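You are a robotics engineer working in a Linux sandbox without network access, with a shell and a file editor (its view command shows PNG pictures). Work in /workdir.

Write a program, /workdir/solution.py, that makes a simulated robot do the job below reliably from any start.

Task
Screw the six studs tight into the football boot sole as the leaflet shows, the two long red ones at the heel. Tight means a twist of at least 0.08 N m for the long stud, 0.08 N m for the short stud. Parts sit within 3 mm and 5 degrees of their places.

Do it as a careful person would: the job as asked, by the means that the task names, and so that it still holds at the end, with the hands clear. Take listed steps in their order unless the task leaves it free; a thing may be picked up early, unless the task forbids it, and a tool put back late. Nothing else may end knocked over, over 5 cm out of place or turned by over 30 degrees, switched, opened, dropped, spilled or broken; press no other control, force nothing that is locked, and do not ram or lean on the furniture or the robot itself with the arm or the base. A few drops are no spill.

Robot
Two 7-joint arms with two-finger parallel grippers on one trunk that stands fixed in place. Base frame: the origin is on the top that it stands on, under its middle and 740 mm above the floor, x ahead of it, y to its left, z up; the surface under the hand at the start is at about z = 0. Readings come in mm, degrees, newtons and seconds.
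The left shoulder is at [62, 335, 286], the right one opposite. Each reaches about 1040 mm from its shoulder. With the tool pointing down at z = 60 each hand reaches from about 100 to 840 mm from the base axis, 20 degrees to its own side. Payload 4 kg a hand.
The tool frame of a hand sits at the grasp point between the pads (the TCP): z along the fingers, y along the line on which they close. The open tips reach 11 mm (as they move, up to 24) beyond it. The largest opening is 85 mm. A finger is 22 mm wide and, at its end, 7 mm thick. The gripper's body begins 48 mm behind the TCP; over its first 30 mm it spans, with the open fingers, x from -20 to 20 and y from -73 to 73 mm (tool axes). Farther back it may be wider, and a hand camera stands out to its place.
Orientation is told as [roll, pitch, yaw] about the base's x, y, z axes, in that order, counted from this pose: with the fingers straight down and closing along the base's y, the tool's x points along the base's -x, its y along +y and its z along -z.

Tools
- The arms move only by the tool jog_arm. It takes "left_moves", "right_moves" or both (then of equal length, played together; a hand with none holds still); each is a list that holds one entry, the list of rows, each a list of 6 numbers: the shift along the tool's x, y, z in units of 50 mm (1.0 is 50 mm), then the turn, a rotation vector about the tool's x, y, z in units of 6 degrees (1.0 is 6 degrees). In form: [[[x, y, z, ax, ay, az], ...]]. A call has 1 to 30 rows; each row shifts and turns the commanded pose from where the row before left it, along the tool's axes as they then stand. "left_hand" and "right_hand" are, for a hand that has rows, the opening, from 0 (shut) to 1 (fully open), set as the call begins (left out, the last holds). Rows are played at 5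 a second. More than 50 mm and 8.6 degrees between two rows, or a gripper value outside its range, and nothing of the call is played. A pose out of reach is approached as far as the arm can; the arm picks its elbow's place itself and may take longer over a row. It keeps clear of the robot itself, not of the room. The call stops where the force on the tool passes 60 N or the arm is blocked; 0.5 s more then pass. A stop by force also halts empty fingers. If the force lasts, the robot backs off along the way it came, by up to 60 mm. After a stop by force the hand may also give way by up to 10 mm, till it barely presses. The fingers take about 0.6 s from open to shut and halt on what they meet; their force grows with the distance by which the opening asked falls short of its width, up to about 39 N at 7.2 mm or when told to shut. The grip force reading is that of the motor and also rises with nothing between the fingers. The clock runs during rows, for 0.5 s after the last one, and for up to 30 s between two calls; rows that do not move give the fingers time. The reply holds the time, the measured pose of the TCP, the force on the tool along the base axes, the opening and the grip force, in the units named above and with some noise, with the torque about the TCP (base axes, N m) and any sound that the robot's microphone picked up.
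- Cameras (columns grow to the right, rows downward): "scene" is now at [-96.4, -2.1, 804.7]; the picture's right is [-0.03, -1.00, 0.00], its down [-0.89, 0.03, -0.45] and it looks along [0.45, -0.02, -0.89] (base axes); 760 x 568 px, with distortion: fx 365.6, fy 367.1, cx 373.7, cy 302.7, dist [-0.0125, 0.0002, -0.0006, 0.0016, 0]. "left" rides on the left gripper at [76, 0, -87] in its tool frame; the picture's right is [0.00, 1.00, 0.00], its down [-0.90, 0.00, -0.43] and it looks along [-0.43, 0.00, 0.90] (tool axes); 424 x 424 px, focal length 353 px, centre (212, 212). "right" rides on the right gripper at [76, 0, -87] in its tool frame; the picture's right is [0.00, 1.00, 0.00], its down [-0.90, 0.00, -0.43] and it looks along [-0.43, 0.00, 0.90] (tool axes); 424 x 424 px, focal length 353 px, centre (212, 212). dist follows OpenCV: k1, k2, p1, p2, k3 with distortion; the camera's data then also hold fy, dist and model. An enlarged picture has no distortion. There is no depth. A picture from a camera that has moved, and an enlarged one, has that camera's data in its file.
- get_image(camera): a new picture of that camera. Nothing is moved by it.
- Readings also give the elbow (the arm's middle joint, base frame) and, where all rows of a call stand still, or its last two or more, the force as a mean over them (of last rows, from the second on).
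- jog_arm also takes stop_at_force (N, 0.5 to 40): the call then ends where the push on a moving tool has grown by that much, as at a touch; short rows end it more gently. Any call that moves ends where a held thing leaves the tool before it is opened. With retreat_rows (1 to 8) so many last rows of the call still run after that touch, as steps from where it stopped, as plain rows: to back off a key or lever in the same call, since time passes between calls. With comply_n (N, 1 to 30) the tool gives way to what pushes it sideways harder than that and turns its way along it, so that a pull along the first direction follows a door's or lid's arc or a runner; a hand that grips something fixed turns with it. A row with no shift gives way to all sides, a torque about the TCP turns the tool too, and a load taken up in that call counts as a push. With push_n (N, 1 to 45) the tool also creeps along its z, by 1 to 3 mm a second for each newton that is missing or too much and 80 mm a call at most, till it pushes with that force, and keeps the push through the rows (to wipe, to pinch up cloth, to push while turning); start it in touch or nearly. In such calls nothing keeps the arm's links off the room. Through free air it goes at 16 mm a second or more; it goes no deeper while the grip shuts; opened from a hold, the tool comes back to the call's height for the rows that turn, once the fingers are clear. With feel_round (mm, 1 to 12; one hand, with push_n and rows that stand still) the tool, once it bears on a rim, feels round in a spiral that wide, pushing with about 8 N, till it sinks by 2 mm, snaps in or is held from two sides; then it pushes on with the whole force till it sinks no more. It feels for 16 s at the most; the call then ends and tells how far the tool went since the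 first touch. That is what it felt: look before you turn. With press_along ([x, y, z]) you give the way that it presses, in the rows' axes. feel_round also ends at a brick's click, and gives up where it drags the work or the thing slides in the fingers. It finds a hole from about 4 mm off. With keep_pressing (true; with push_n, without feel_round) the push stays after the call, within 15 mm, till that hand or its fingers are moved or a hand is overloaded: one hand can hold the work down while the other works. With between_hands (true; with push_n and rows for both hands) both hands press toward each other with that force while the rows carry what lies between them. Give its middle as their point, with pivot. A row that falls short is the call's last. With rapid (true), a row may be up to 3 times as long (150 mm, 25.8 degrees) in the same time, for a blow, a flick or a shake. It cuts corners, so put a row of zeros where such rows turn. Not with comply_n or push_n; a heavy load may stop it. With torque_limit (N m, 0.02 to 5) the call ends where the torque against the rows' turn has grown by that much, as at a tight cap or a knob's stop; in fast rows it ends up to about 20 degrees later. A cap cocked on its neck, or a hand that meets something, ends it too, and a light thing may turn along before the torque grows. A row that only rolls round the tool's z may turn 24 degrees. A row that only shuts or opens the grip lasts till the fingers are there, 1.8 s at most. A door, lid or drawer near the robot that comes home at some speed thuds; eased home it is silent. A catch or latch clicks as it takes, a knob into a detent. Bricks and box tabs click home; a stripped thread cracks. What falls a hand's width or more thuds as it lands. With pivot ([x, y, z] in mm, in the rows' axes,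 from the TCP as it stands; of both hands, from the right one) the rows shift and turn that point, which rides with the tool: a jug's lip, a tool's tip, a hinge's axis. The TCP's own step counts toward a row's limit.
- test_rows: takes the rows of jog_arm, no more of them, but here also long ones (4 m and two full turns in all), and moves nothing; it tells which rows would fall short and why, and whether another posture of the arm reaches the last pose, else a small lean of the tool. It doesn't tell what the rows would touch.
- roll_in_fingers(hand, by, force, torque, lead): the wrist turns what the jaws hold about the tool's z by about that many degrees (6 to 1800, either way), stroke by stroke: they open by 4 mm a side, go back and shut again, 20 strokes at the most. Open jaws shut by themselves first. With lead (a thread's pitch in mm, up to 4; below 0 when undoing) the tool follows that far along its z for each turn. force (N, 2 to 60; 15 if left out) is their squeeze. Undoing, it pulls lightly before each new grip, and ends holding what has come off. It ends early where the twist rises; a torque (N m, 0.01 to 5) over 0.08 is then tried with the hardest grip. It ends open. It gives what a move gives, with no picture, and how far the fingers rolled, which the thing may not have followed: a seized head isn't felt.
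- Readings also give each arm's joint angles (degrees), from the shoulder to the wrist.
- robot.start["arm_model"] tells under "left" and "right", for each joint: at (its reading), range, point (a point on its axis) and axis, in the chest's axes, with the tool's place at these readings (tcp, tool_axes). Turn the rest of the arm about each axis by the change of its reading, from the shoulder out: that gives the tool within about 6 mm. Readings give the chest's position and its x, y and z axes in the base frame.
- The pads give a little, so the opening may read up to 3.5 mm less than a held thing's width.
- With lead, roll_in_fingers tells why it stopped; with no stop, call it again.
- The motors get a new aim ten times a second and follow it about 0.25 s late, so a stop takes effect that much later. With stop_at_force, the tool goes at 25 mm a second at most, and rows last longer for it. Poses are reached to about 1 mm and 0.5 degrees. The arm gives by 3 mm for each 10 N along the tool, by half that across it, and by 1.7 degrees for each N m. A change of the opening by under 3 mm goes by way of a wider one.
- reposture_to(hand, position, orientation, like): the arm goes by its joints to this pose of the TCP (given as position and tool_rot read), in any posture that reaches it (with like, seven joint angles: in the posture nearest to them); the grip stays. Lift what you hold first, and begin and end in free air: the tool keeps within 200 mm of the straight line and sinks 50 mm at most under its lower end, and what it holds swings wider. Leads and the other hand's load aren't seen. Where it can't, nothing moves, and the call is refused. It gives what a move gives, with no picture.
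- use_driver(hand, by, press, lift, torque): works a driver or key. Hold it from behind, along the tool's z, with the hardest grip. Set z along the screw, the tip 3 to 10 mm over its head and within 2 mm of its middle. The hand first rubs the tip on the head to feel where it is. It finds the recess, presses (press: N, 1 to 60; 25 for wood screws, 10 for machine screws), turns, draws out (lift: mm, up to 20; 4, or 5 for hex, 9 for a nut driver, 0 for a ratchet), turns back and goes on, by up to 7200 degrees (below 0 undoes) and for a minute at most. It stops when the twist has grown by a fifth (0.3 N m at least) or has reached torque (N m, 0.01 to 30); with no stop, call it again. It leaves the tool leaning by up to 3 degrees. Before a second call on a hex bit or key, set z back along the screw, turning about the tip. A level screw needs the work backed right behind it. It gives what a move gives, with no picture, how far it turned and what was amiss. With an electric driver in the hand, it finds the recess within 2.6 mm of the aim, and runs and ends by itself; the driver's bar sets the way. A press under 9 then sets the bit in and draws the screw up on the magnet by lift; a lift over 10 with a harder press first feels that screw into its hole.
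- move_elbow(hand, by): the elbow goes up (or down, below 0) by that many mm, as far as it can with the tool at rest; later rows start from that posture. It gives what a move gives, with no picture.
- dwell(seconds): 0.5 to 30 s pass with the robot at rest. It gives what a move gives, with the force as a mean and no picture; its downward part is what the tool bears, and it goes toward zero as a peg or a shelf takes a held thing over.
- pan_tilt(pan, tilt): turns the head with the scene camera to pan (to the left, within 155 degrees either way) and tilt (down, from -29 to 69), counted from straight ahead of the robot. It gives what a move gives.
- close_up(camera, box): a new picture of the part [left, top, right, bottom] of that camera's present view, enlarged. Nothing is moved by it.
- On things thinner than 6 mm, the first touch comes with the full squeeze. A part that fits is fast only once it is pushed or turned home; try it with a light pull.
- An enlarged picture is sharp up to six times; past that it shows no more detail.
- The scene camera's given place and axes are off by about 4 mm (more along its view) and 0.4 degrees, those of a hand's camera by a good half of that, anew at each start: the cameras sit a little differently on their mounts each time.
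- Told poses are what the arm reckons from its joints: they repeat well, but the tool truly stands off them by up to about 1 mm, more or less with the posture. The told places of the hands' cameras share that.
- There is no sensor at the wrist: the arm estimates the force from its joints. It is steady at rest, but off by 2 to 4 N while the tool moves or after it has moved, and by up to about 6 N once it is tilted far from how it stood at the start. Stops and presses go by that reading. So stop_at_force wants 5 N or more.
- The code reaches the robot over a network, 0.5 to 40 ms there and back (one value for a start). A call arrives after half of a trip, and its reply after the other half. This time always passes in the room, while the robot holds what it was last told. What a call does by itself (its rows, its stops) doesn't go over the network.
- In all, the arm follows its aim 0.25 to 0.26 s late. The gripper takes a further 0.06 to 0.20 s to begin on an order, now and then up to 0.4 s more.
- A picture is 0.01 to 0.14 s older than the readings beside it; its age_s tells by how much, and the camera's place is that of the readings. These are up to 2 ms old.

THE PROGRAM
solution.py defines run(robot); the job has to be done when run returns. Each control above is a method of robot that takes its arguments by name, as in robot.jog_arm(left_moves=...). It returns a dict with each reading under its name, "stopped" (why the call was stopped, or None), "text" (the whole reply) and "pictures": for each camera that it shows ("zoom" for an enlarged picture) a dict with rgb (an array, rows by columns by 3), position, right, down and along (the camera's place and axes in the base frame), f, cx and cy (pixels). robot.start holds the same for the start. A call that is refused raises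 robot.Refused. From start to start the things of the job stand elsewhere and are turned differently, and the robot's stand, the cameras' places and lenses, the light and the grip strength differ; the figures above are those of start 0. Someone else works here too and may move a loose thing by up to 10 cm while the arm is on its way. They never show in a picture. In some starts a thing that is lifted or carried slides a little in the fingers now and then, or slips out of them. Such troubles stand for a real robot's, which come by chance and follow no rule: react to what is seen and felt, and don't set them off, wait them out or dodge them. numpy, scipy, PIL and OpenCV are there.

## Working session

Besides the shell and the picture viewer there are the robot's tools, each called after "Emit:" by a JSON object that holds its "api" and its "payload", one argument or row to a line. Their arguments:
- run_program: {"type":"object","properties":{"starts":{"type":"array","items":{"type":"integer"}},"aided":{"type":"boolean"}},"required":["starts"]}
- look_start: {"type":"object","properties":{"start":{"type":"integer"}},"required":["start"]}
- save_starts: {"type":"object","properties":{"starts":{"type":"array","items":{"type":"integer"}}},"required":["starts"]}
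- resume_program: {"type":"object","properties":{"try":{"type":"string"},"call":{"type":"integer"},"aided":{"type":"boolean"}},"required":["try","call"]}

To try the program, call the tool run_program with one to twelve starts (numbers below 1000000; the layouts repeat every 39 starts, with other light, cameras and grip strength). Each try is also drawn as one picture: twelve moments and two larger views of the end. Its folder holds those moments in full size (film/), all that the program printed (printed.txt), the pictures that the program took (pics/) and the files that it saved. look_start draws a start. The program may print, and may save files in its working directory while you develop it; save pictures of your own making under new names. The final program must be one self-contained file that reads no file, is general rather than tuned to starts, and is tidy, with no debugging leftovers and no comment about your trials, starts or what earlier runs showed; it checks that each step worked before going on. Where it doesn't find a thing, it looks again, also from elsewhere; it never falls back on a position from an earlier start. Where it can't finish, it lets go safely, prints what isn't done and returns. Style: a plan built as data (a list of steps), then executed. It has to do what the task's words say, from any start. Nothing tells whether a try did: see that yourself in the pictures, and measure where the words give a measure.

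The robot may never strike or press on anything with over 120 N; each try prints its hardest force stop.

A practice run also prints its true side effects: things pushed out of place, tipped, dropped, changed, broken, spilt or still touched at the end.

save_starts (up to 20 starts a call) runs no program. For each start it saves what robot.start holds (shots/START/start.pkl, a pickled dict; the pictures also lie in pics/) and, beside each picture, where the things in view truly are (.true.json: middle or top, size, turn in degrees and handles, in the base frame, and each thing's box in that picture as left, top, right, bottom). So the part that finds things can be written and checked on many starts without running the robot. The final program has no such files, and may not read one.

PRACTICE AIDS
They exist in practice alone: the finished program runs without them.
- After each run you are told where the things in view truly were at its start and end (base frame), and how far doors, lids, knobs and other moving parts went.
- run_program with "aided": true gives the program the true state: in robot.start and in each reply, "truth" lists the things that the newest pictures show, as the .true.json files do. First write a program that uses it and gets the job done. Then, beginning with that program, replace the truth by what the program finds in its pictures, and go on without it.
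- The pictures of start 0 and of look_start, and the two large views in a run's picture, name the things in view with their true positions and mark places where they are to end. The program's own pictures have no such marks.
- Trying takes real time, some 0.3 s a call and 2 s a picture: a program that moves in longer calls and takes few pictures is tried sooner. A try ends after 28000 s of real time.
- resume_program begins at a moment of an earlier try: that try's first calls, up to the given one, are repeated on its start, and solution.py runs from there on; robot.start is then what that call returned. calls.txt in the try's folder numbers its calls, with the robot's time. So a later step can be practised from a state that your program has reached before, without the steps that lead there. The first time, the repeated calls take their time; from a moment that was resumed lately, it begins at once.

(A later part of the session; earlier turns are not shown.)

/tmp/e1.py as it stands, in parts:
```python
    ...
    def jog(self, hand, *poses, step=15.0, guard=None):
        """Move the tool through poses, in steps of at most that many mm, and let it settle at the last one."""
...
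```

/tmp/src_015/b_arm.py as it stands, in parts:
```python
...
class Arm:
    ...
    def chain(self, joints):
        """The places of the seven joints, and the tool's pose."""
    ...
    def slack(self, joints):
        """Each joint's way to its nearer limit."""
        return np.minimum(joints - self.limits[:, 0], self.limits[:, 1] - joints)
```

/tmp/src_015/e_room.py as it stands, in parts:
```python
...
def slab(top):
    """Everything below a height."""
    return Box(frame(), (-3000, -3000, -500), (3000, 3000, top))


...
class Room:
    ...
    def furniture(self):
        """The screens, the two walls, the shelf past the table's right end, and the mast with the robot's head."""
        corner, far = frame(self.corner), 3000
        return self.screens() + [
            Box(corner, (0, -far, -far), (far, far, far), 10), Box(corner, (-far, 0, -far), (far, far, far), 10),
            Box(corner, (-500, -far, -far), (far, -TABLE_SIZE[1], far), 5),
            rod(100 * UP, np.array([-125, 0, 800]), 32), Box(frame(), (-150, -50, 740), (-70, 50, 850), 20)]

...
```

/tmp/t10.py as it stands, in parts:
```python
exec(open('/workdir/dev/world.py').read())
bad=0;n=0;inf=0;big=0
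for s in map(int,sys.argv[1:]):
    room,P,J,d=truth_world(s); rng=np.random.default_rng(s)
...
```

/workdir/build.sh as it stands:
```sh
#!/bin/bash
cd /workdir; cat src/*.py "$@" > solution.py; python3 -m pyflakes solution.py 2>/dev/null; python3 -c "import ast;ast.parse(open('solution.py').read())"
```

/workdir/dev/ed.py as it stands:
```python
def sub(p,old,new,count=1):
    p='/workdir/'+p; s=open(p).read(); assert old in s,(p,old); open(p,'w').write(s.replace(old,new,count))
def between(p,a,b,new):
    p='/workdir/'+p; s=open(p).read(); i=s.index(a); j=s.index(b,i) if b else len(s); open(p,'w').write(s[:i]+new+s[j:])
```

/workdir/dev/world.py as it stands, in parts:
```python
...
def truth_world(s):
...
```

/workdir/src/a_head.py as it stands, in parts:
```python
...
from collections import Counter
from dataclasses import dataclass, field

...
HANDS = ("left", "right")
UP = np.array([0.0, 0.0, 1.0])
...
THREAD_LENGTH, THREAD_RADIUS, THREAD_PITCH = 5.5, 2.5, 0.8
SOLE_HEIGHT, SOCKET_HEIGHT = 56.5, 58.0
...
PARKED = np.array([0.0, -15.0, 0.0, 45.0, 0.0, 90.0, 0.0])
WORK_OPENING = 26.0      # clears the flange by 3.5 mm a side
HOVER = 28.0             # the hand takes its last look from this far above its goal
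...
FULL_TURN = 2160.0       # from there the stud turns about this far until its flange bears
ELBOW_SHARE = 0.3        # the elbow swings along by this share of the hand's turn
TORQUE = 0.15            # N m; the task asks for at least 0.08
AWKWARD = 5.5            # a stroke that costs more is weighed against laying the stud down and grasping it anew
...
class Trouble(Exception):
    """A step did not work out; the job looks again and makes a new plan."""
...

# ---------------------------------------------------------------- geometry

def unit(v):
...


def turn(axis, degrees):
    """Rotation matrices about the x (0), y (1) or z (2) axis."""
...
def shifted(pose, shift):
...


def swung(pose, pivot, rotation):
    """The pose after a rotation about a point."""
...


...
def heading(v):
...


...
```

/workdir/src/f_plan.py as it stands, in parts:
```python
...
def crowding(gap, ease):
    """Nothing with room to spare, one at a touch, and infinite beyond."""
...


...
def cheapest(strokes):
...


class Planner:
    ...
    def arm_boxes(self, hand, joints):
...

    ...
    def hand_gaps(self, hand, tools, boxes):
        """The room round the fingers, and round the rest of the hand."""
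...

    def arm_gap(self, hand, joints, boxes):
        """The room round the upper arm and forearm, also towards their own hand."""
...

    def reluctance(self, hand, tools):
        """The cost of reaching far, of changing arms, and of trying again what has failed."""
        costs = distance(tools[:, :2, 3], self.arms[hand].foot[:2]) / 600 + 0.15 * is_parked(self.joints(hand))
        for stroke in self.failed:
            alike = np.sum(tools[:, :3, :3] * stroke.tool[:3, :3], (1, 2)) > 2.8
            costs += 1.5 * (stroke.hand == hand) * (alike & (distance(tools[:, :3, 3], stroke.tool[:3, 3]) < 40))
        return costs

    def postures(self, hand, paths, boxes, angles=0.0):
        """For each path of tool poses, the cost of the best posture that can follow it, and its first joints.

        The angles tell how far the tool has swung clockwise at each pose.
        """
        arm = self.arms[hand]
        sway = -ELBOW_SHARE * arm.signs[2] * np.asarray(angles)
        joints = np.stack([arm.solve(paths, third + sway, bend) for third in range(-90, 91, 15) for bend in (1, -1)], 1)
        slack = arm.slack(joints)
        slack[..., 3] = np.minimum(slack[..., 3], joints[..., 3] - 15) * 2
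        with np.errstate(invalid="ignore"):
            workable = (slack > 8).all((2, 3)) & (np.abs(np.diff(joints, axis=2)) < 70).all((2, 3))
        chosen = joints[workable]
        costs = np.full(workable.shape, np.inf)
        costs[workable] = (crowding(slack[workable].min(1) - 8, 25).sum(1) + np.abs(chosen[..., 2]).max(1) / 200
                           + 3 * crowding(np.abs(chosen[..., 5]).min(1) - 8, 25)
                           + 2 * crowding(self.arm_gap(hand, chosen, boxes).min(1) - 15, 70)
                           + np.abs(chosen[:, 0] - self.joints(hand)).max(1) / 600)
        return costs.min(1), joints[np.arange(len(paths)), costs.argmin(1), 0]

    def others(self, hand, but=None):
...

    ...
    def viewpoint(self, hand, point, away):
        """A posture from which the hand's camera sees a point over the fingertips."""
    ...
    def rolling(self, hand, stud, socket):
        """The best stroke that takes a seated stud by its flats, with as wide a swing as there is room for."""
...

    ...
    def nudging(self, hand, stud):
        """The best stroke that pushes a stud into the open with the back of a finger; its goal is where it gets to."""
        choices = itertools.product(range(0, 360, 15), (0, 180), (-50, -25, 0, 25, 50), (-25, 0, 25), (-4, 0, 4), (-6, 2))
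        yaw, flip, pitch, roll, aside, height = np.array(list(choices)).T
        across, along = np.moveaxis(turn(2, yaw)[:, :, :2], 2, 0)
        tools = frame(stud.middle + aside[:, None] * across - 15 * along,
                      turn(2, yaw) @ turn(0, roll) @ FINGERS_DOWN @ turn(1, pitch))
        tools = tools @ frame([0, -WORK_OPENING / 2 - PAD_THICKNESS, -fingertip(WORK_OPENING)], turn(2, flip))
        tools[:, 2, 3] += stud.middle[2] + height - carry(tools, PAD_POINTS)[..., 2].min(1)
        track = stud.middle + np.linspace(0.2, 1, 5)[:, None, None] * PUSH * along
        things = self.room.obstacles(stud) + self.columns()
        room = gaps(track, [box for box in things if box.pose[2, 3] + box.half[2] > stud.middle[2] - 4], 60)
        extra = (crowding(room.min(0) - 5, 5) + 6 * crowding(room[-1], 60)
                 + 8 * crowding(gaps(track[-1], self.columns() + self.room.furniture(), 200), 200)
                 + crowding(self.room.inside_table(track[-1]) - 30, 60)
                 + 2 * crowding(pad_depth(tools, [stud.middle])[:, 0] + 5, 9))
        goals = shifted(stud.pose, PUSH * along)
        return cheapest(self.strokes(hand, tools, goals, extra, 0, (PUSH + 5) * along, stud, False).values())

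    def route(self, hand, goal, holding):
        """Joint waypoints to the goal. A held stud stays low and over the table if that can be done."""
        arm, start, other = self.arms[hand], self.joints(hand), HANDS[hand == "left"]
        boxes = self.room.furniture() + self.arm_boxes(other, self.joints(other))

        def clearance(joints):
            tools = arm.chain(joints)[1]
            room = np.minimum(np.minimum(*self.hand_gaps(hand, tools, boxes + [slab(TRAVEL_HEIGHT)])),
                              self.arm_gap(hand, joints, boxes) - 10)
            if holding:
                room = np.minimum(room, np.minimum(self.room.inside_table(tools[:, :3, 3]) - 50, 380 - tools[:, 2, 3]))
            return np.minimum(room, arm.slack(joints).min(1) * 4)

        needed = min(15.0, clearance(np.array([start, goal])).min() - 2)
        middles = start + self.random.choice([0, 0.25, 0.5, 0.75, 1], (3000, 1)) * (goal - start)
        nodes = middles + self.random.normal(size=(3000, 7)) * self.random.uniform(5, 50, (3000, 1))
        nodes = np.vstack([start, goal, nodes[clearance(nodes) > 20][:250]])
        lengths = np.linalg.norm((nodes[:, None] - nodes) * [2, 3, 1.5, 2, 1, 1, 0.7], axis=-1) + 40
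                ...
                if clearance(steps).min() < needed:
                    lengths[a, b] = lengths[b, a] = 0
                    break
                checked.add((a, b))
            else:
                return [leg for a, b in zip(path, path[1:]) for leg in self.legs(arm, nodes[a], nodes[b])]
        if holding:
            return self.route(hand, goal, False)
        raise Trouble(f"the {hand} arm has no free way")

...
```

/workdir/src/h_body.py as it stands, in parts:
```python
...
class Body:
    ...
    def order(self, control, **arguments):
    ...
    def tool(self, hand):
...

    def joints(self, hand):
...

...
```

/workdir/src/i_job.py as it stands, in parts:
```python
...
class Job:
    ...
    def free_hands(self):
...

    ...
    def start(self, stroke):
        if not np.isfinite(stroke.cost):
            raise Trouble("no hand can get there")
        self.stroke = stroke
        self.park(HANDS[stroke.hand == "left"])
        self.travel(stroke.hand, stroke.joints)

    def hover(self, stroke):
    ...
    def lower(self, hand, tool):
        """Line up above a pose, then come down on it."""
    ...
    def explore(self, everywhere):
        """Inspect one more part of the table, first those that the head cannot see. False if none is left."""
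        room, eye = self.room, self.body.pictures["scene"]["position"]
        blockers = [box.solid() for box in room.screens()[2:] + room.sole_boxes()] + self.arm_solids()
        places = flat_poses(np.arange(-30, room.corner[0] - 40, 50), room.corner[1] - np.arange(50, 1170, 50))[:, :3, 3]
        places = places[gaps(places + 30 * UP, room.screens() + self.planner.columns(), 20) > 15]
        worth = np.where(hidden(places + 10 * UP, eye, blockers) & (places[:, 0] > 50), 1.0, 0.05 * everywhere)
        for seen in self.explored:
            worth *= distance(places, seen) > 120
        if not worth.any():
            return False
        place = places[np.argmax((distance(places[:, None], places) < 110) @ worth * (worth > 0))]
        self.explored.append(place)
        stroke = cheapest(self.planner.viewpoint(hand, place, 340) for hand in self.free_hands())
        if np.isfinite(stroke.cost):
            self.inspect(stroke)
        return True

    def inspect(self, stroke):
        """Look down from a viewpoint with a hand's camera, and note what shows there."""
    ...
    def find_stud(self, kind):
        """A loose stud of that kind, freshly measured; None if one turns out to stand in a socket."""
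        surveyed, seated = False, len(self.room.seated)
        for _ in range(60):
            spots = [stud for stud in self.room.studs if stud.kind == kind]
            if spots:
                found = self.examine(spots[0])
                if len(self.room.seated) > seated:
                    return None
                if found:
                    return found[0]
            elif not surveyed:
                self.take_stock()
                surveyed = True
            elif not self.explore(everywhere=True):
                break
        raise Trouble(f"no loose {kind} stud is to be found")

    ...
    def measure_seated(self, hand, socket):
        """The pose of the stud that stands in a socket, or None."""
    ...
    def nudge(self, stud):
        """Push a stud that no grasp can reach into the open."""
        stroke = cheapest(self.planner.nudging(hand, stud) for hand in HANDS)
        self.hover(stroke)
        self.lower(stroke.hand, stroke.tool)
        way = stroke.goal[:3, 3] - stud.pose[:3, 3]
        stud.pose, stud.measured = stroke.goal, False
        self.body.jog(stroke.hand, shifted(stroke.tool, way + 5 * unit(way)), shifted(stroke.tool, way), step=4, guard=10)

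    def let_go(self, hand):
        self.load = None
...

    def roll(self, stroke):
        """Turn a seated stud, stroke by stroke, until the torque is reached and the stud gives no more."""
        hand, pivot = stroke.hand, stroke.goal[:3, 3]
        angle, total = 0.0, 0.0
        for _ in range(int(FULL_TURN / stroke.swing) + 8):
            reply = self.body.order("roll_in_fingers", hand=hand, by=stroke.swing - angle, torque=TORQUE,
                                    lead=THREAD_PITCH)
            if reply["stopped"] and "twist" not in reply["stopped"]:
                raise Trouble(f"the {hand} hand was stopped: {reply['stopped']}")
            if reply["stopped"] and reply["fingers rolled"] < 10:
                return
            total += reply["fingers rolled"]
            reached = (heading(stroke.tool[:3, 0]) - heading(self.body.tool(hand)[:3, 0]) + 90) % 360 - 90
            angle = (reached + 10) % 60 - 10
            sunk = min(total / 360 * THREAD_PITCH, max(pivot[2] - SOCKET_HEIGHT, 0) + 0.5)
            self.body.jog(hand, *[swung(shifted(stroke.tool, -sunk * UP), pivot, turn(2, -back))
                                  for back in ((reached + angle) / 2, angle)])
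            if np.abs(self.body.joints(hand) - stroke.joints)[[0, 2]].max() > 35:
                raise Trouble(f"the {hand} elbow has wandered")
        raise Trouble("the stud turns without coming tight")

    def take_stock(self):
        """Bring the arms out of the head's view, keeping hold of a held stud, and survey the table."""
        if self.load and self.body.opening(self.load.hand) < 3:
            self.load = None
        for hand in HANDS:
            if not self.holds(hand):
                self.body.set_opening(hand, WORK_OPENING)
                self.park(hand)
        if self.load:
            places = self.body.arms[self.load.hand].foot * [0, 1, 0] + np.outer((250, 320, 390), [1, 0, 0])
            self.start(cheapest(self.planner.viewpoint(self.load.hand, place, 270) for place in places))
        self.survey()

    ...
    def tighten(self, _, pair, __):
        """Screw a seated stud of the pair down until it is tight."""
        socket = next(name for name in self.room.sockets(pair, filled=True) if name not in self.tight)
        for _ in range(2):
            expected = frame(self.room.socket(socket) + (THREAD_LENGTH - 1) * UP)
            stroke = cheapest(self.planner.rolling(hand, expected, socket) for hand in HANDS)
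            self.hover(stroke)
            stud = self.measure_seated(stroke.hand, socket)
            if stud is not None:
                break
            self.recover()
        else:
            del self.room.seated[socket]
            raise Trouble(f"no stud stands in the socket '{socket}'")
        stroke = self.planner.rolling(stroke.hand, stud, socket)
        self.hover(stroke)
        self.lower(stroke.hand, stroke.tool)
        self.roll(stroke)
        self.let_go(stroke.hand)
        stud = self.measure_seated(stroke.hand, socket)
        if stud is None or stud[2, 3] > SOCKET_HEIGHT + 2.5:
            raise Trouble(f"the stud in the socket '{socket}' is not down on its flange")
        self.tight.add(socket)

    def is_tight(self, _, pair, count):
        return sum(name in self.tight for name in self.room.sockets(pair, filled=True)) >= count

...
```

```bash
cd /workdir && python3 - <<'E'
exec(open('dev/ed.py').read())
sub('src/f_plan.py','''        slack[..., 3] = np.minimum(slack[..., 3], joints[..., 3] - 15) * 2
''','''        slack[..., 0] = np.minimum(slack[..., 0], FARTHEST_SWING - np.abs(joints[..., 0]))
        slack[..., 3] = np.minimum(slack[..., 3], joints[..., 3] - 15) * 2
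''')
sub('src/a_head.py','''WORK_OPENING =''','''FARTHEST_SWING = 125.0   # of the first joint; beyond it the arm would reach round behind the robot
WORK_OPENING =''')
sub('src/a_head.py','''# ---------------------------------------------------------------- geometry''','''class NoWay(Trouble):
    """An arm cannot get to a posture."""


# ---------------------------------------------------------------- geometry''')
sub('src/a_head.py','''from dataclasses''','''from contextlib import suppress
from dataclasses''')
sub('src/f_plan.py','''raise Trouble(f"the {hand} arm has no free way")''','''raise NoWay(f"the {hand} arm has no free way")''')
sub('src/i_job.py','''raise Trouble("no hand can get there")''','''raise NoWay("no hand can get there")''')
sub('src/i_job.py','''        stroke = cheapest(self.planner.viewpoint(hand, place, 340) for hand in self.free_hands())
        if np.isfinite(stroke.cost):
            self.inspect(stroke)
''','''        with suppress(NoWay):
            self.inspect(cheapest(self.planner.viewpoint(hand, place, 340) for hand in self.free_hands()))
''')
sub('src/f_plan.py','''        choices = itertools.product(range(0, 360, 15), (0, 180), (-50, -25, 0, 25, 50), (-25, 0, 25), (-4, 0, 4), (-6, 2))
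''','''        choices = itertools.product(range(0, 360, 15), (0, 180), range(-50, 51, 25), (-25, 0, 25), (-4, 0, 4), (-6, 2))
''')
sub('src/i_job.py','''        stud.pose, stud.measured = stroke.goal, False
        self.body.jog(stroke.hand, shifted(stroke.tool, way + 5 * unit(way)), shifted(stroke.tool, way), step=4, guard=10)
''','''        stud.pose, stud.measured = stroke.goal, False
        end = shifted(stroke.tool, way)
        self.body.jog(stroke.hand, shifted(end, 5 * unit(way)), end, step=4, guard=10)
''')
between('src/i_job.py','    def roll(self','    def take_stock','''    def roll(self, stroke):
        """Turn a seated stud, stroke by stroke. True once it is tight, False if the arm needs a new posture first."""
        hand, pivot = stroke.hand, stroke.goal[:3, 3]
        angle, total = 0.0, 0.0
        for _ in range(int(FULL_TURN / stroke.swing) + 8):
            reply = self.body.order("roll_in_fingers", hand=hand, by=stroke.swing - angle, force=SQUEEZE,
                                    torque=TORQUE, lead=THREAD_PITCH)
            if reply["stopped"] and "twist" not in reply["stopped"]:
                raise Trouble(f"the {hand} hand was stopped: {reply['stopped']}")
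            if reply["stopped"] and reply["fingers rolled"] < 10:
                return True
            if not reply["stopped"] and self.planner.is_cramped(hand):
                return False
            total += reply["fingers rolled"]
            reached = (heading(stroke.tool[:3, 0]) - heading(self.body.tool(hand)[:3, 0]) + 90) % 360 - 90
            angle = (reached + 10) % 60 - 10
            sunk = min(total / 360 * THREAD_PITCH, max(pivot[2] - SOCKET_HEIGHT, 0) + 0.5)
            self.body.jog(hand, *[swung(shifted(stroke.tool, -sunk * UP), pivot, turn(2, -back))
                                  for back in ((reached + angle) / 2, angle)])
        raise Trouble("the stud turns without coming tight")

''')
between('src/i_job.py','''        stroke = self.planner.rolling(stroke.hand, stud, socket)''','    def is_tight','''        for _ in range(int(FULL_TURN / stroke.swing) + 2):
            stroke = self.planner.rolling(stroke.hand, stud, socket)
            self.hover(stroke)
            self.lower(stroke.hand, stroke.tool)
            tight = self.roll(stroke)
            self.let_go(stroke.hand)
            stud = self.measure_seated(stroke.hand, socket)
            if stud is None or tight and stud[2, 3] > SOCKET_HEIGHT + 2.5:
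                break
            if tight:
                return self.tight.add(socket)
        raise Trouble(f"the stud in the socket '{socket}' is not down on its flange")

''')
sub('src/f_plan.py','''    def reluctance(''','''    def is_cramped(self, hand):
        """Whether the elbow, which swings as it likes while the hand turns, has come near to something."""
        return self.arm_gap(hand, self.joints(hand), self.others(hand)) < 30

    def reluctance(''')
sub('src/a_head.py','''TORQUE = 0.15 ''','''SQUEEZE = 35.0           # N; enough to keep the pads from riding over the stud's corners
TORQUE = 0.15 ''')
E
cat dev/complete.py; time python3 /tmp/t10.py 1 11 23 7 26
```

```text
exec(open('/workdir/dev/world.py').read())
def desc(st,stud):
    if st.hand is None: return '-'
    G=inverse(st.tool)@stud.pose
    return f"{st.hand[0]} {st.cost:.1f} G{G[:3,3].round(1)} sl {np.degrees(np.arctan2(G[0,2],-G[2,2])):.0f} sp {heading(inverse(G)[:3,1])%60:.0f} tt {angle_between(st.tool[:3,2],-UP):.0f}"
def random_stud(room,old,rng,tilt=None):
    kind=old.kind
    while True:
        t=tilt if tilt is not None else rng.choice([36,102 if kind=='short' else 98,102 if kind=='short' else 98,180,0])
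        R=turn(2,rng.uniform(0,360))@turn(1,t)@turn(2,90 if 90<t<110 else rng.uniform(0,60))
        a=rng.uniform(0,6.3); p=old.pose[:3,3]+rng.uniform(20,100)*np.array([np.cos(a),np.sin(a),0]); p[2]=0
        h=room.height(p[None])[0]
        if h>10: continue
        P=frame(p,R); P[2,3]=h-lowest_point(kind,frame(rotation=R))[2]
        pts=carry(P,STUD_SHAPES[kind].edges[:,:3])
        if gaps(pts,room.obstacles(old)+[rod(np.array([0,s*335,0.]),np.array([0,s*335,300.]),56) for s in (1,-1)],5).min()<-0.3 or room.inside_table(p)<25: continue
        if np.ptp(room.height(pts))>0: continue
        return Stud(kind,P,True)
if __name__=='__main__':
  bad=[]
  for s in map(int,sys.argv[2:]):
    room,P,J,d=truth_world(s); rng=np.random.default_rng(s)
    orig=list(room.studs)
    for k in range(int(sys.argv[1])):
        old=orig[rng.integers(len(orig))]; stud=random_stud(room,old,rng); room.studs=[x for x in orig if x is not old]+[stud]
        socks=['heel 1','heel 2'] if stud.kind=='long' else ['toe 1']
        vp=cheapest(P.viewpoint(h,stud.middle,250) for h in HANDS).cost
        a=P.direct(stud,socks); b=(np.inf,Stroke())
        if a[0]>11: b=P.relayed(stud,P.rests(stud.kind,stud))
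        ok=np.isfinite(min(a[0],b[0]))
        print('OK ' if ok and np.isfinite(vp) else 'BAD',s,stud.kind,stud.pose[:3,3].round(),f'tilt {angle_between(stud.pose[:3,2],UP):.0f} az {heading(stud.pose[:3,2]):.0f} vp {vp:.1f} D {a[0]:.1f} R {b[0]:.1f}',desc(min(a,b,key=lambda w:w[0])[1],stud),'' if ok else [len(P.pickups(h,stud)) for h in HANDS],flush=True)
        if not ok: pickle.dump((s,[(x.kind,x.pose) for x in room.studs]),open(f'/tmp/bad_{s}_{k}.pkl','wb'))
        room.studs=orig
1 [420. 590.   0.] left [ 98.  26. -60. 135.  12.  55.  51.] [  -4.   23.    0.  128. -123.  -35.   54.] 1.5 6.1
1 [ 120. -160.    0.] left [ 98.  26. -60. 135.  12.  55.  51.] [ 53.  13.   0. 120. -42.  43.  97.] 0.8 5.8
11 [  20. -444.    0.] right [  0. -15.   0.  45.   0.  90.   0.] [-83.  18.   0. 130.   7.  57. -82.] 1.7 5.7
11 [570. -94.   0.] left [ 89.  20. -60. 122.   2.  74. 147.] [ 19.  32.   0.  89. -35.  49.  82.] 1.1 5.9
7 [ -30. -407.    0.] right [  0. -15.   0.  45.   0.  90.   0.] [-105.   47.   75.  123.  -33.   78. -137.] 2.1 5.9
200 bad 5 inf 0 big 0
real	1m34.238s
user	2m0.784s
sys	0m0.259s
```

```bash
cd /workdir && cat > /tmp/t11.py <<'E'
exec(open('/workdir/dev/world.py').read())
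cases=[(1,'left',[98,26,-60,135,12,55,51],[53,13,0,120,-42,43,97]),(11,'right',PARKED,[-83,18,0,130,7,57,-82]),(11,'left',[89,20,-60,122,2,74,147],[19,32,0,89,-35,49,82]),(7,'right',PARKED,[-105,47,75,123,-33,78,-137])]
for s,h,a,b in cases:
    room,P,J,d=truth_world(s); J[h]=np.array(a,float); b=np.array(b,float); arm=P.arms[h]
    other=HANDS[h=='left']; boxes=room.furniture()+P.arm_boxes(other,PARKED)
    for q in (J[h],b):
        T=arm.chain(q[None])[1]
        print('  ',T[0,:3,3].round(),[float(x[0].round()) for x in P.hand_gaps(h,T,boxes+[slab(90)])],P.arm_gap(h,q,boxes).round(),arm.slack(q).min())
    r=[]
    for k in range(4):
        t0=time.time()
        try: r.append((len(P.route(h,b,False)),round(time.time()-t0,1)))
        except Trouble: r.append((None,round(time.time()-t0,1)))
    print(s,h,r)
print(P.arms['left'].limits)
E
python3 /tmp/t11.py
```

```text
   [-66. 284. 141.] [20.0, 32.0] 76.0 10.0
   [177. -62. 212.] [30.0, 32.0] 140.0 25.0
1 left [(3, 3.5), (3, 4.3), (None, 5.9), (3, 4.4)]
   [ 376. -329.  810.] [30.0, 32.0] 140.0 27.0
   [  50. -500.  140.] [19.0, 32.0] 80.0 15.0
11 right [(None, 5.6), (None, 6.4), (3, 4.4), (3, 5.6)]
   [-85. 259. 215.] [30.0, 32.0] 51.0 23.0
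   [553.  17. 212.] [30.0, 32.0] 140.0 56.0
11 left [(None, 6.7), (None, 6.7), (None, 6.5), (None, 6.0)]
   [ 376. -329.  810.] [30.0, 32.0] 72.0 27.0
   [-113. -439.  127.] [11.0, 32.0] 69.0 22.0
7 right [(None, 6.6), (None, 6.3), (None, 6.3), (None, 6.4)]
[[-175.  175.]
 [-126.  126.]
 [-175.  175.]
 [   2.  145.]
 [-175.  175.]
 [-117.  117.]
 [-175.  175.]]
```

```bash
cd /workdir && python3 - <<'E'
exec(open('dev/ed.py').read())
sub('src/f_plan.py','''        """The cost of reaching far, of changing arms, and of trying again what has failed."""
''','''        """The cost of reaching far or back past the trunk, of changing arms, and of trying again what has failed."""
''')
sub('src/f_plan.py','''        for stroke in self.failed:''','''        costs += 2 * crowding(tools[:, 0, 3] - 10, 90)
        for stroke in self.failed:''')
sub('src/f_plan.py','''    def route(self, hand, goal, holding):
        """Joint waypoints to the goal. A held stud stays low and over the table if that can be done."""
''','''    def route(self, hand, goal, holding):
        """Joint waypoints to the goal. A held stud stays low and over the table if that can be done."""
        for low in (holding, False, False):
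            if waypoints := self.search_route(hand, goal, low):
                return waypoints
        raise NoWay(f"the {hand} arm has no free way")

    def search_route(self, hand, goal, low):
        """The shortest free way over a net of random postures, or None."""
''')
sub('src/f_plan.py','''            if holding:
                room = np.minimum(room,''','''            if low:
                room = np.minimum(room,''')
sub('src/f_plan.py','''        if holding:
            return self.route(hand, goal, False)
        raise NoWay(f"the {hand} arm has no free way")
''','''        return None
''')
E
(time python3 /tmp/t10.py 1 11 23 7 26) > /tmp/o1.txt 2>&1 &
time python3 dev/complete.py 10 3 9 14 20 27 31 > /tmp/o2.txt; wait; cat /tmp/o1.txt; grep -c OK /tmp/o2.txt; grep BAD /tmp/o2.txt
```

```text
11 [  20. -444.    0.] right [  0. -15.   0.  45.   0.  90.   0.] [-83.  18.   0. 130.   7.  57. -82.] 2.2 21.8
200 bad 1 inf 2 big 0

real	2m12.992s
user	2m4.614s
sys	0m0.347s
57
BAD 9 short [337. 307.  10.] tilt 102 az 68 vp 0.7 D inf R inf - [0, 0]
BAD 27 short [ 409. -296.    6.] tilt 36 az -127 vp 0.8 D inf R inf - [0, 0]
BAD 31 short [247. -58.  10.] tilt 102 az 37 vp 0.8 D inf R inf - [0, 0]
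real	2m58.301s
user	5m24.939s
sys	0m1.036s
```

```bash
cd /workdir && ./build.sh dev/trace.py && awk 'length>120{print FILENAME": "FNR}' src/*.py; df -h /workdir | tail -1; du -sh runs
```

```text
/dev/vda        252G  3.4G   78G   5% /
1.9G	runs
```

Emit:
{"api": "run_program", "payload": {
  "starts": [6,41,46,50,51,53,61,62,63,65,73,76],
  "aided": true
}}

```text
start 6: the program ran to its end; ended at 2029 s after 536 calls; force stops 0; side effects: none; picture: runs/018_start6/film.png
truly, at the start (base frame, mm): boot sole middle [238.0, 120.0, 29.0], turned -103.0 degrees; long stud middle [329.0, -267.0, 21.0], turned -109.0 degrees; short stud middle [190.0, 312.0, 10.0], turned 25.0 degrees; short stud middle [300.0, -116.0, 18.0], turned -161.0 degrees; short stud middle [231.0, 485.0, 19.0], turned -111.0 degrees; short stud middle [131.0, -276.0, 10.0], turned 45.0 degrees; studding leaflet middle [557.0, 393.0, 133.0], turned -95.0 degrees; stud board middle [227.0, 500.0, 11.0], turned -116.0 degrees; second stud board middle [281.0, -197.0, 11.0], turned -108.0 degrees
truly, at the end (base frame, mm): boot sole middle [238.0, 120.0, 29.0], turned -103.0 degrees; long stud middle [279.0, 213.0, 65.0], turned 0.0 degrees; long stud middle [240.0, 222.0, 65.0], turned 13.0 degrees; short stud middle [198.0, 93.0, 62.0], turned 55.0 degrees; short stud middle [252.0, 81.0, 62.0], turned 170.0 degrees; short stud middle [192.0, 40.0, 62.0], turned -32.0 degrees; short stud middle [250.0, 27.0, 62.0], turned 41.0 degrees
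While trying to set in the first toe stud: no hand can get there.
While trying to tighten the first toe stud: the stud turns without coming tight.
All six studs are tight.
end 2028.7 ['heel 1', 'heel 2', 'middle 1', 'middle 2', 'toe 1', 'toe 2'] 186 MB 44 cpu

start 41: the program ran to its end; ended at 2199 s after 732 calls; force stops 0; side effects: none; picture: runs/018_start41/film.png
truly, at the start (base frame, mm): boot sole middle [205.0, 116.0, 29.0], turned -73.0 degrees; long stud middle [431.0, -261.0, 12.0], turned -128.0 degrees; long stud middle [328.0, 553.0, 9.0], turned 70.0 degrees; short stud middle [306.0, 363.0, 10.0], turned -31.0 degrees; short stud middle [309.0, -226.0, 19.0], turned -96.0 degrees; short stud middle [395.0, 432.0, 19.0], turned -91.0 degrees; short stud middle [335.0, -360.0, 10.0], turned -148.0 degrees; second stud board middle [301.0, -251.0, 11.0], turned -88.0 degrees; studding leaflet middle [632.0, 404.0, 133.0], turned -89.0 degrees; stud board middle [393.0, 414.0, 11.0], turned -68.0 degrees
truly, at the end (base frame, mm): boot sole middle [206.0, 116.0, 29.0], turned -73.0 degrees; long stud middle [157.0, 206.0, 65.0], turned 170.0 degrees; long stud middle [196.0, 217.0, 65.0], turned -180.0 degrees; short stud middle [184.0, 73.0, 62.0], turned -50.0 degrees; short stud middle [237.0, 89.0, 62.0], turned -130.0 degrees; short stud middle [262.0, 41.0, 62.0], turned -159.0 degrees; short stud middle [205.0, 24.0, 62.0], turned -110.0 degrees
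While trying to set in the second heel stud: the right arm did not arrive: stopped (right hand): the held thing left the tool; the commanded pose is now the measured one.
While trying to set in the first toe stud: the stud is not where it was.
While trying to set in the first toe stud: the left arm did not arrive: stopped (left hand): the held thing left the tool; the commanded pose is now the measured one.
All six studs are tight.
end 2198.5 ['heel 1', 'heel 2', 'middle 1', 'middle 2', 'toe 1', 'toe 2'] 186 MB 99 cpu

start 46: the program ran to its end; ended at 2115 s after 713 calls; force stops 0; side effects: none; picture: runs/018_start46/film.png
truly, at the start (base frame, mm): boot sole middle [205.0, 194.0, 29.0], turned 90.0 degrees; long stud middle [222.0, -95.0, 21.0], turned 151.0 degrees; long stud middle [220.0, 562.0, 21.0], turned 143.0 degrees; short stud middle [196.0, 416.0, 19.0], turned -77.0 degrees; short stud middle [164.0, -25.0, 10.0], turned -146.0 degrees; short stud middle [249.0, 508.0, 10.0], turned 28.0 degrees; short stud middle [61.0, -176.0, 10.0], turned -30.0 degrees; studding leaflet middle [447.0, 423.0, 133.0], turned -100.0 degrees; second stud board middle [216.0, -177.0, 11.0], turned -88.0 degrees; stud board middle [144.0, 516.0, 11.0], turned -108.0 degrees
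truly, at the end (base frame, mm): boot sole middle [204.0, 193.0, 29.0], turned 90.0 degrees; long stud middle [185.0, 93.0, 65.0], turned 110.0 degrees; long stud middle [226.0, 93.0, 65.0], turned 83.0 degrees; short stud middle [237.0, 228.0, 62.0], turned -110.0 degrees; short stud middle [231.0, 281.0, 62.0], turned -180.0 degrees; short stud middle [172.0, 281.0, 62.0], turned 21.0 degrees; short stud middle [182.0, 228.0, 62.0], turned -50.0 degrees
All six studs are tight.
end 2115.4 ['heel 1', 'heel 2', 'middle 1', 'middle 2', 'toe 1', 'toe 2'] 185 MB 39 cpu

start 50: the program ran to its end; ended at 2126 s after 699 calls; force stops 0; side effects: none; picture: runs/018_start50/film.png
truly, at the start (base frame, mm): boot sole middle [247.0, 77.0, 29.0], turned 158.0 degrees; long stud middle [354.0, -177.0, 18.0], turned -148.0 degrees; long stud middle [202.0, 443.0, 12.0], turned 27.0 degrees; short stud middle [291.0, 284.0, 9.0], turned 21.0 degrees; short stud middle [251.0, -206.0, 18.0], turned 20.0 degrees; short stud middle [302.0, 418.0, 19.0], turned 148.0 degrees; short stud middle [169.0, -322.0, 10.0], turned -119.0 degrees; studding leaflet middle [606.0, 357.0, 133.0], turned -96.0 degrees; second stud board middle [350.0, -227.0, 11.0], turned -63.0 degrees; stud board middle [308.0, 428.0, 11.0], turned -90.0 degrees
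truly, at the end (base frame, mm): boot sole middle [246.0, 77.0, 29.0], turned 159.0 degrees; long stud middle [332.0, 22.0, 65.0], turned 41.0 degrees; long stud middle [347.0, 60.0, 65.0], turned -100.0 degrees; short stud middle [205.0, 69.0, 62.0], turned -179.0 degrees; short stud middle [174.0, 134.0, 62.0], turned 141.0 degrees; short stud middle [226.0, 120.0, 62.0], turned 146.0 degrees; short stud middle [153.0, 79.0, 62.0], turned -160.0 degrees
While trying to set in the first heel stud: the stud slipped out of the fingers.
While trying to set in the second heel stud: the socket 'heel 2' is not where it was.
While trying to set in the second heel stud: the socket 'heel 2' is not where it was.
While trying to set in the second heel stud: the right arm did not arrive: stopped (right hand): the held thing left the tool; the commanded pose is now the measured one.
While trying to set in the second heel stud: the right arm did not arrive: stopped (right hand): the held thing left the tool; the commanded pose is now the measured one.
While trying to set in the second middle stud: the stud slipped out of the fingers.
All six studs are tight.
end 2126.4 ['heel 1', 'heel 2', 'middle 1', 'middle 2', 'toe 1', 'toe 2'] 188 MB 79 cpu

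start 51: the program ran to its end; ended at 1827 s after 540 calls; force stops 0; side effects: none; picture: runs/018_start51/film.png
truly, at the start (base frame, mm): boot sole middle [355.0, 62.0, 29.0], turned -14.0 degrees; long stud middle [390.0, -314.0, 12.0], turned 165.0 degrees; long stud middle [352.0, 366.0, 21.0], turned 13.0 degrees; short stud middle [230.0, 216.0, 19.0], turned 141.0 degrees; short stud middle [312.0, -194.0, 10.0], turned 17.0 degrees; short stud middle [440.0, 257.0, 9.0], turned 119.0 degrees; short stud middle [324.0, -388.0, 18.0], turned -121.0 degrees; studding leaflet middle [629.0, 313.0, 133.0], turned -89.0 degrees; second stud board middle [298.0, -365.0, 11.0], turned -78.0 degrees; stud board middle [307.0, 290.0, 11.0], turned -94.0 degrees
truly, at the end (base frame, mm): boot sole middle [355.0, 62.0, 29.0], turned -14.0 degrees; long stud middle [252.0, 67.0, 65.0], turned -103.0 degrees; long stud middle [262.0, 106.0, 65.0], turned 19.0 degrees; short stud middle [380.0, 22.0, 62.0], turned 129.0 degrees; short stud middle [433.0, 15.0, 62.0], turned 0.0 degrees; short stud middle [394.0, 76.0, 62.0], turned -130.0 degrees; short stud middle [448.0, 72.0, 62.0], turned -140.0 degrees
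While trying to set in the first middle stud: the left hand was stopped: stopped in row 6 (left hand): the held thing left the tool; the commanded pose is now the measured one.
While trying to set in the first toe stud: the right arm did not arrive: stopped (right hand): the held thing left the tool; the commanded pose is now the measured one.
All six studs are tight.
end 1827.3 ['heel 1', 'heel 2', 'middle 1', 'middle 2', 'toe 1', 'toe 2'] 189 MB 62 cpu

start 53: the program ran to its end; ended at 1685 s after 467 calls; force stops 0; side effects: none; picture: runs/018_start53/film.png
truly, at the start (base frame, mm): boot sole middle [270.0, 139.0, 29.0], turned -81.0 degrees; long stud middle [306.0, -224.0, 21.0], turned -135.0 degrees; short stud middle [223.0, 428.0, 9.0], turned -45.0 degrees; short stud middle [283.0, -130.0, 19.0], turned 109.0 degrees; short stud middle [313.0, 552.0, 19.0], turned 147.0 degrees; short stud middle [257.0, -273.0, 10.0], turned -159.0 degrees; studding leaflet middle [623.0, 441.0, 133.0], turned -89.0 degrees; stud board middle [331.0, 557.0, 11.0], turned -102.0 degrees; second stud board middle [298.0, -152.0, 11.0], turned -90.0 degrees
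truly, at the end (base frame, mm): boot sole middle [270.0, 139.0, 29.0], turned -81.0 degrees; long stud middle [234.0, 235.0, 65.0], turned -152.0 degrees; long stud middle [274.0, 241.0, 65.0], turned 148.0 degrees; short stud middle [298.0, 108.0, 62.0], turned 150.0 degrees; short stud middle [257.0, 48.0, 62.0], turned 129.0 degrees; short stud middle [243.0, 100.0, 62.0], turned 83.0 degrees; short stud middle [315.0, 57.0, 62.0], turned -80.0 degrees
All six studs are tight.
end 1685.3 ['heel 1', 'heel 2', 'middle 1', 'middle 2', 'toe 1', 'toe 2'] 184 MB 35 cpu

start 61: the program ran to its end; ended at 1743 s after 499 calls; force stops 0; side effects: none; picture: runs/018_start61/film.png
truly, at the start (base frame, mm): boot sole middle [257.0, 51.0, 29.0], turned 47.0 degrees; long stud middle [338.0, -239.0, 21.0], turned 91.0 degrees; short stud middle [302.0, 301.0, 10.0], turned 124.0 degrees; short stud middle [246.0, -158.0, 10.0], turned 113.0 degrees; short stud middle [432.0, 435.0, 10.0], turned 0.0 degrees; short stud middle [240.0, -340.0, 10.0], turned 133.0 degrees; studding leaflet middle [610.0, 333.0, 133.0], turned -88.0 degrees; second stud board middle [337.0, -238.0, 11.0], turned -97.0 degrees; stud board middle [308.0, 428.0, 11.0], turned -90.0 degrees
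truly, at the end (base frame, mm): boot sole middle [257.0, 51.0, 29.0], turned 47.0 degrees; long stud middle [204.0, -36.0, 65.0], turned 101.0 degrees; long stud middle [174.0, -9.0, 65.0], turned 141.0 degrees; short stud middle [264.0, 92.0, 62.0], turned 171.0 degrees; short stud middle [336.0, 97.0, 62.0], turned 122.0 degrees; short stud middle [305.0, 54.0, 62.0], turned 20.0 degrees; short stud middle [293.0, 137.0, 62.0], turned 90.0 degrees
While trying to set in the second toe stud: no hand can get there.
All six studs are tight.
end 1742.6 ['heel 1', 'heel 2', 'middle 1', 'middle 2', 'toe 1', 'toe 2'] 186 MB 49 cpu

start 62: the program ran to its end; ended at 2530 s after 839 calls; force stops 0; side effects: none; picture: runs/018_start62/film.png
truly, at the start (base frame, mm): boot sole middle [239.0, 210.0, 29.0], turned 111.0 degrees; long stud middle [328.0, -188.0, 12.0], turned -58.0 degrees; long stud middle [160.0, 650.0, 12.0], turned -132.0 degrees; short stud middle [85.0, 501.0, 10.0], turned -137.0 degrees; short stud middle [214.0, -36.0, 10.0], turned -151.0 degrees; short stud middle [254.0, 647.0, 10.0], turned -33.0 degrees; short stud middle [181.0, -298.0, 9.0], turned 81.0 degrees; stud board middle [224.0, 507.0, 11.0], turned -84.0 degrees; second stud board middle [198.0, -152.0, 11.0], turned -90.0 degrees; studding leaflet middle [485.0, 512.0, 133.0], turned -89.0 degrees
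truly, at the end (base frame, mm): boot sole middle [239.0, 210.0, 29.0], turned 111.0 degrees; long stud middle [256.0, 110.0, 65.0], turned -60.0 degrees; long stud middle [294.0, 124.0, 65.0], turned -63.0 degrees; short stud middle [205.0, 235.0, 62.0], turned -180.0 degrees; short stud middle [257.0, 254.0, 62.0], turned -120.0 degrees; short stud middle [233.0, 302.0, 62.0], turned 130.0 degrees; short stud middle [177.0, 281.0, 62.0], turned -10.0 degrees
While trying to set in the second heel stud: the left arm did not arrive: stopped (left hand): the held thing left the tool; the commanded pose is now the measured one.
While trying to set in the first middle stud: the left arm did not arrive: stopped (left hand): the held thing left the tool; the commanded pose is now the measured one.
While trying to set in the first middle stud: the left arm did not arrive: stopped (left hand): the held thing left the tool; the commanded pose is now the measured one.
While trying to set in the second toe stud: the left hand was stopped: stopped in row 6 (left hand): the held thing left the tool; the commanded pose is now the measured one.
While trying to set in the second toe stud: the left hand was stopped: stopped in row 6 (left hand): the held thing left the tool; the commanded pose is now the measured one.
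All six studs are tight.
end 2530.2 ['heel 1', 'heel 2', 'middle 1', 'middle 2', 'toe 1', 'toe 2'] 187 MB 121 cpu

start 63: the program ran to its end; ended at 2783 s after 1066 calls; force stops 0; side effects: none; picture: runs/018_start63/film.png
truly, at the start (base frame, mm): boot sole middle [329.0, 138.0, 29.0], turned 75.0 degrees; long stud middle [323.0, -244.0, 18.0], turned -2.0 degrees; long stud middle [324.0, 476.0, 21.0], turned 158.0 degrees; short stud middle [173.0, 407.0, 10.0], turned -43.0 degrees; short stud middle [224.0, -57.0, 9.0], turned -159.0 degrees; short stud middle [364.0, 420.0, 19.0], turned 77.0 degrees; short stud middle [287.0, -350.0, 9.0], turned -151.0 degrees; studding leaflet middle [612.0, 381.0, 133.0], turned -92.0 degrees; stud board middle [363.0, 445.0, 11.0], turned -113.0 degrees; second stud board middle [298.0, -202.0, 11.0], turned -90.0 degrees
truly, at the end (base frame, mm): boot sole middle [329.0, 138.0, 29.0], turned 75.0 degrees; long stud middle [323.0, 36.0, 65.0], turned -100.0 degrees; long stud middle [284.0, 46.0, 65.0], turned -150.0 degrees; short stud middle [316.0, 177.0, 62.0], turned -30.0 degrees; short stud middle [321.0, 231.0, 62.0], turned 159.0 degrees; short stud middle [370.0, 163.0, 62.0], turned 50.0 degrees; short stud middle [287.0, -350.0, 9.0], turned -151.0 degrees
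While trying to set in the second heel stud: the right hand was stopped: stopped in row 6 (right hand): the held thing left the tool; the commanded pose is now the measured one.
While trying to set in the second toe stud: no hand can get there.
While trying to set in the second toe stud: the right arm has no free way.
While trying to set in the second toe stud: the right arm has no free way.
While trying to set in the second toe stud: no hand can get there.
While trying to set in the second toe stud: the right arm has no free way.
While trying to set in the second toe stud: no hand can get there.
While trying to set in the second toe stud: no hand can get there.
While trying to set in the second toe stud: the right arm has no free way.
While trying to set in the second toe stud: no loose short stud is to be found.
While trying to set in the second toe stud: no hand can get there.
While trying to set in the second toe stud: the right arm has no free way.
While trying to set in the second toe stud: the right arm has no free way.
Not done: set in the second toe stud; tighten the second toe stud.
end 2783.4 ['heel 1', 'heel 2', 'middle 1', 'middle 2', 'toe 2'] 189 MB 344 cpu

start 65: the program ran to its end; ended at 136 s after 137 calls; force stops 0; side effects: none; picture: runs/018_start65/film.png
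truly, at the start (base frame, mm): boot sole middle [227.0, 131.0, 29.0], turned 109.0 degrees; long stud middle [332.0, -182.0, 12.0], turned -69.0 degrees; long stud middle [96.0, 578.0, 12.0], turned 80.0 degrees; short stud middle [196.0, -55.0, 19.0], turned -29.0 degrees; short stud middle [258.0, 484.0, 18.0], turned -88.0 degrees; short stud middle [229.0, -294.0, 9.0], turned -38.0 degrees; studding leaflet middle [455.0, 426.0, 133.0], turned -93.0 degrees; stud board middle [226.0, 525.0, 11.0], turned -96.0 degrees; second stud board middle [196.0, -143.0, 11.0], turned -94.0 degrees
truly, at the end (base frame, mm): boot sole middle [227.0, 131.0, 29.0], turned 109.0 degrees; long stud middle [332.0, -182.0, 12.0], turned -69.0 degrees; long stud middle [241.0, 30.0, 70.0], turned -56.0 degrees; short stud middle [196.0, -55.0, 19.0], turned -29.0 degrees; short stud middle [258.0, 484.0, 18.0], turned -88.0 degrees; short stud middle [229.0, -294.0, 9.0], turned -38.0 degrees
While trying to tighten the first heel stud: no hand can get there.
While trying to tighten the first heel stud: no hand can get there.
While trying to tighten the first heel stud: no hand can get there.
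While trying to tighten the first heel stud: no hand can get there.
While trying to tighten the first heel stud: no hand can get there.
While trying to tighten the first heel stud: no hand can get there.
While trying to tighten the first heel stud: no hand can get there.
While trying to tighten the first heel stud: no hand can get there.
While trying to tighten the first heel stud: no hand can get there.
While trying to tighten the first heel stud: no hand can get there.
While trying to tighten the first heel stud: no hand can get there.
While trying to tighten the first heel stud: no hand can get there.
Not done: tighten the first heel stud; set in the second heel stud; tighten the second heel stud; set in the first middle stud; tighten the first middle stud; set in the second middle stud; tighten the second middle stud; set in the first toe stud; tighten the first toe stud; set in the second toe stud; tighten the second toe stud.
end 135.7 [] 186 MB 31 cpu

start 73: the program ran to its end; ended at 1755 s after 506 calls; force stops 0; side effects: none; picture: runs/018_start73/film.png
truly, at the start (base frame, mm): boot sole middle [288.0, 30.0, 29.0], turned -151.0 degrees; long stud middle [297.0, -352.0, 21.0], turned 163.0 degrees; long stud middle [246.0, 422.0, 12.0], turned -102.0 degrees; short stud middle [319.0, 219.0, 19.0], turned -170.0 degrees; short stud middle [243.0, -246.0, 10.0], turned -127.0 degrees; short stud middle [385.0, 265.0, 10.0], turned -117.0 degrees; short stud middle [238.0, -447.0, 18.0], turned 108.0 degrees; studding leaflet middle [562.0, 199.0, 133.0], turned -92.0 degrees; stud board middle [241.0, 270.0, 11.0], turned -93.0 degrees; second stud board middle [255.0, -410.0, 11.0], turned -99.0 degrees
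truly, at the end (base frame, mm): boot sole middle [287.0, 30.0, 29.0], turned -151.0 degrees; long stud middle [385.0, 61.0, 65.0], turned 150.0 degrees; long stud middle [365.0, 97.0, 65.0], turned 178.0 degrees; short stud middle [226.0, -41.0, 62.0], turned -160.0 degrees; short stud middle [198.0, 11.0, 62.0], turned -170.0 degrees; short stud middle [241.0, 42.0, 62.0], turned -170.0 degrees; short stud middle [268.0, -7.0, 62.0], turned 130.0 degrees
While trying to set in the first middle stud: the stud is not where it was.
While trying to set in the second toe stud: the stud is not where it was.
All six studs are tight.
end 1755.2 ['heel 1', 'heel 2', 'middle 1', 'middle 2', 'toe 1', 'toe 2'] 200 MB 47 cpu

start 76: the program ran to its end; ended at 1945 s after 579 calls; force stops 0; side effects: none; picture: runs/018_start76/film.png
truly, at the start (base frame, mm): boot sole middle [200.0, -33.0, 29.0], turned 74.0 degrees; long stud middle [385.0, -401.0, 12.0], turned 23.0 degrees; long stud middle [192.0, 411.0, 12.0], turned 63.0 degrees; short stud middle [119.0, 225.0, 9.0], turned 53.0 degrees; short stud middle [302.0, -403.0, 18.0], turned 106.0 degrees; short stud middle [248.0, 259.0, 19.0], turned -26.0 degrees; short stud middle [287.0, -588.0, 9.0], turned -133.0 degrees; second stud board middle [260.0, -430.0, 11.0], turned -93.0 degrees; studding leaflet middle [509.0, 232.0, 133.0], turned -98.0 degrees
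truly, at the end (base frame, mm): boot sole middle [200.0, -33.0, 29.0], turned 74.0 degrees; long stud middle [154.0, -125.0, 65.0], turned -55.0 degrees; long stud middle [193.0, -136.0, 65.0], turned -180.0 degrees; short stud middle [250.0, 44.0, 62.0], turned 90.0 degrees; short stud middle [193.0, 60.0, 62.0], turned 30.0 degrees; short stud middle [241.0, -9.0, 62.0], turned -90.0 degrees; short stud middle [188.0, 6.0, 62.0], turned -100.0 degrees
While trying to set in the first heel stud: the stud is not where it was.
All six studs are tight.
end 1945.4 ['heel 1', 'heel 2', 'middle 1', 'middle 2', 'toe 1', 'toe 2'] 186 MB 56 cpu
```

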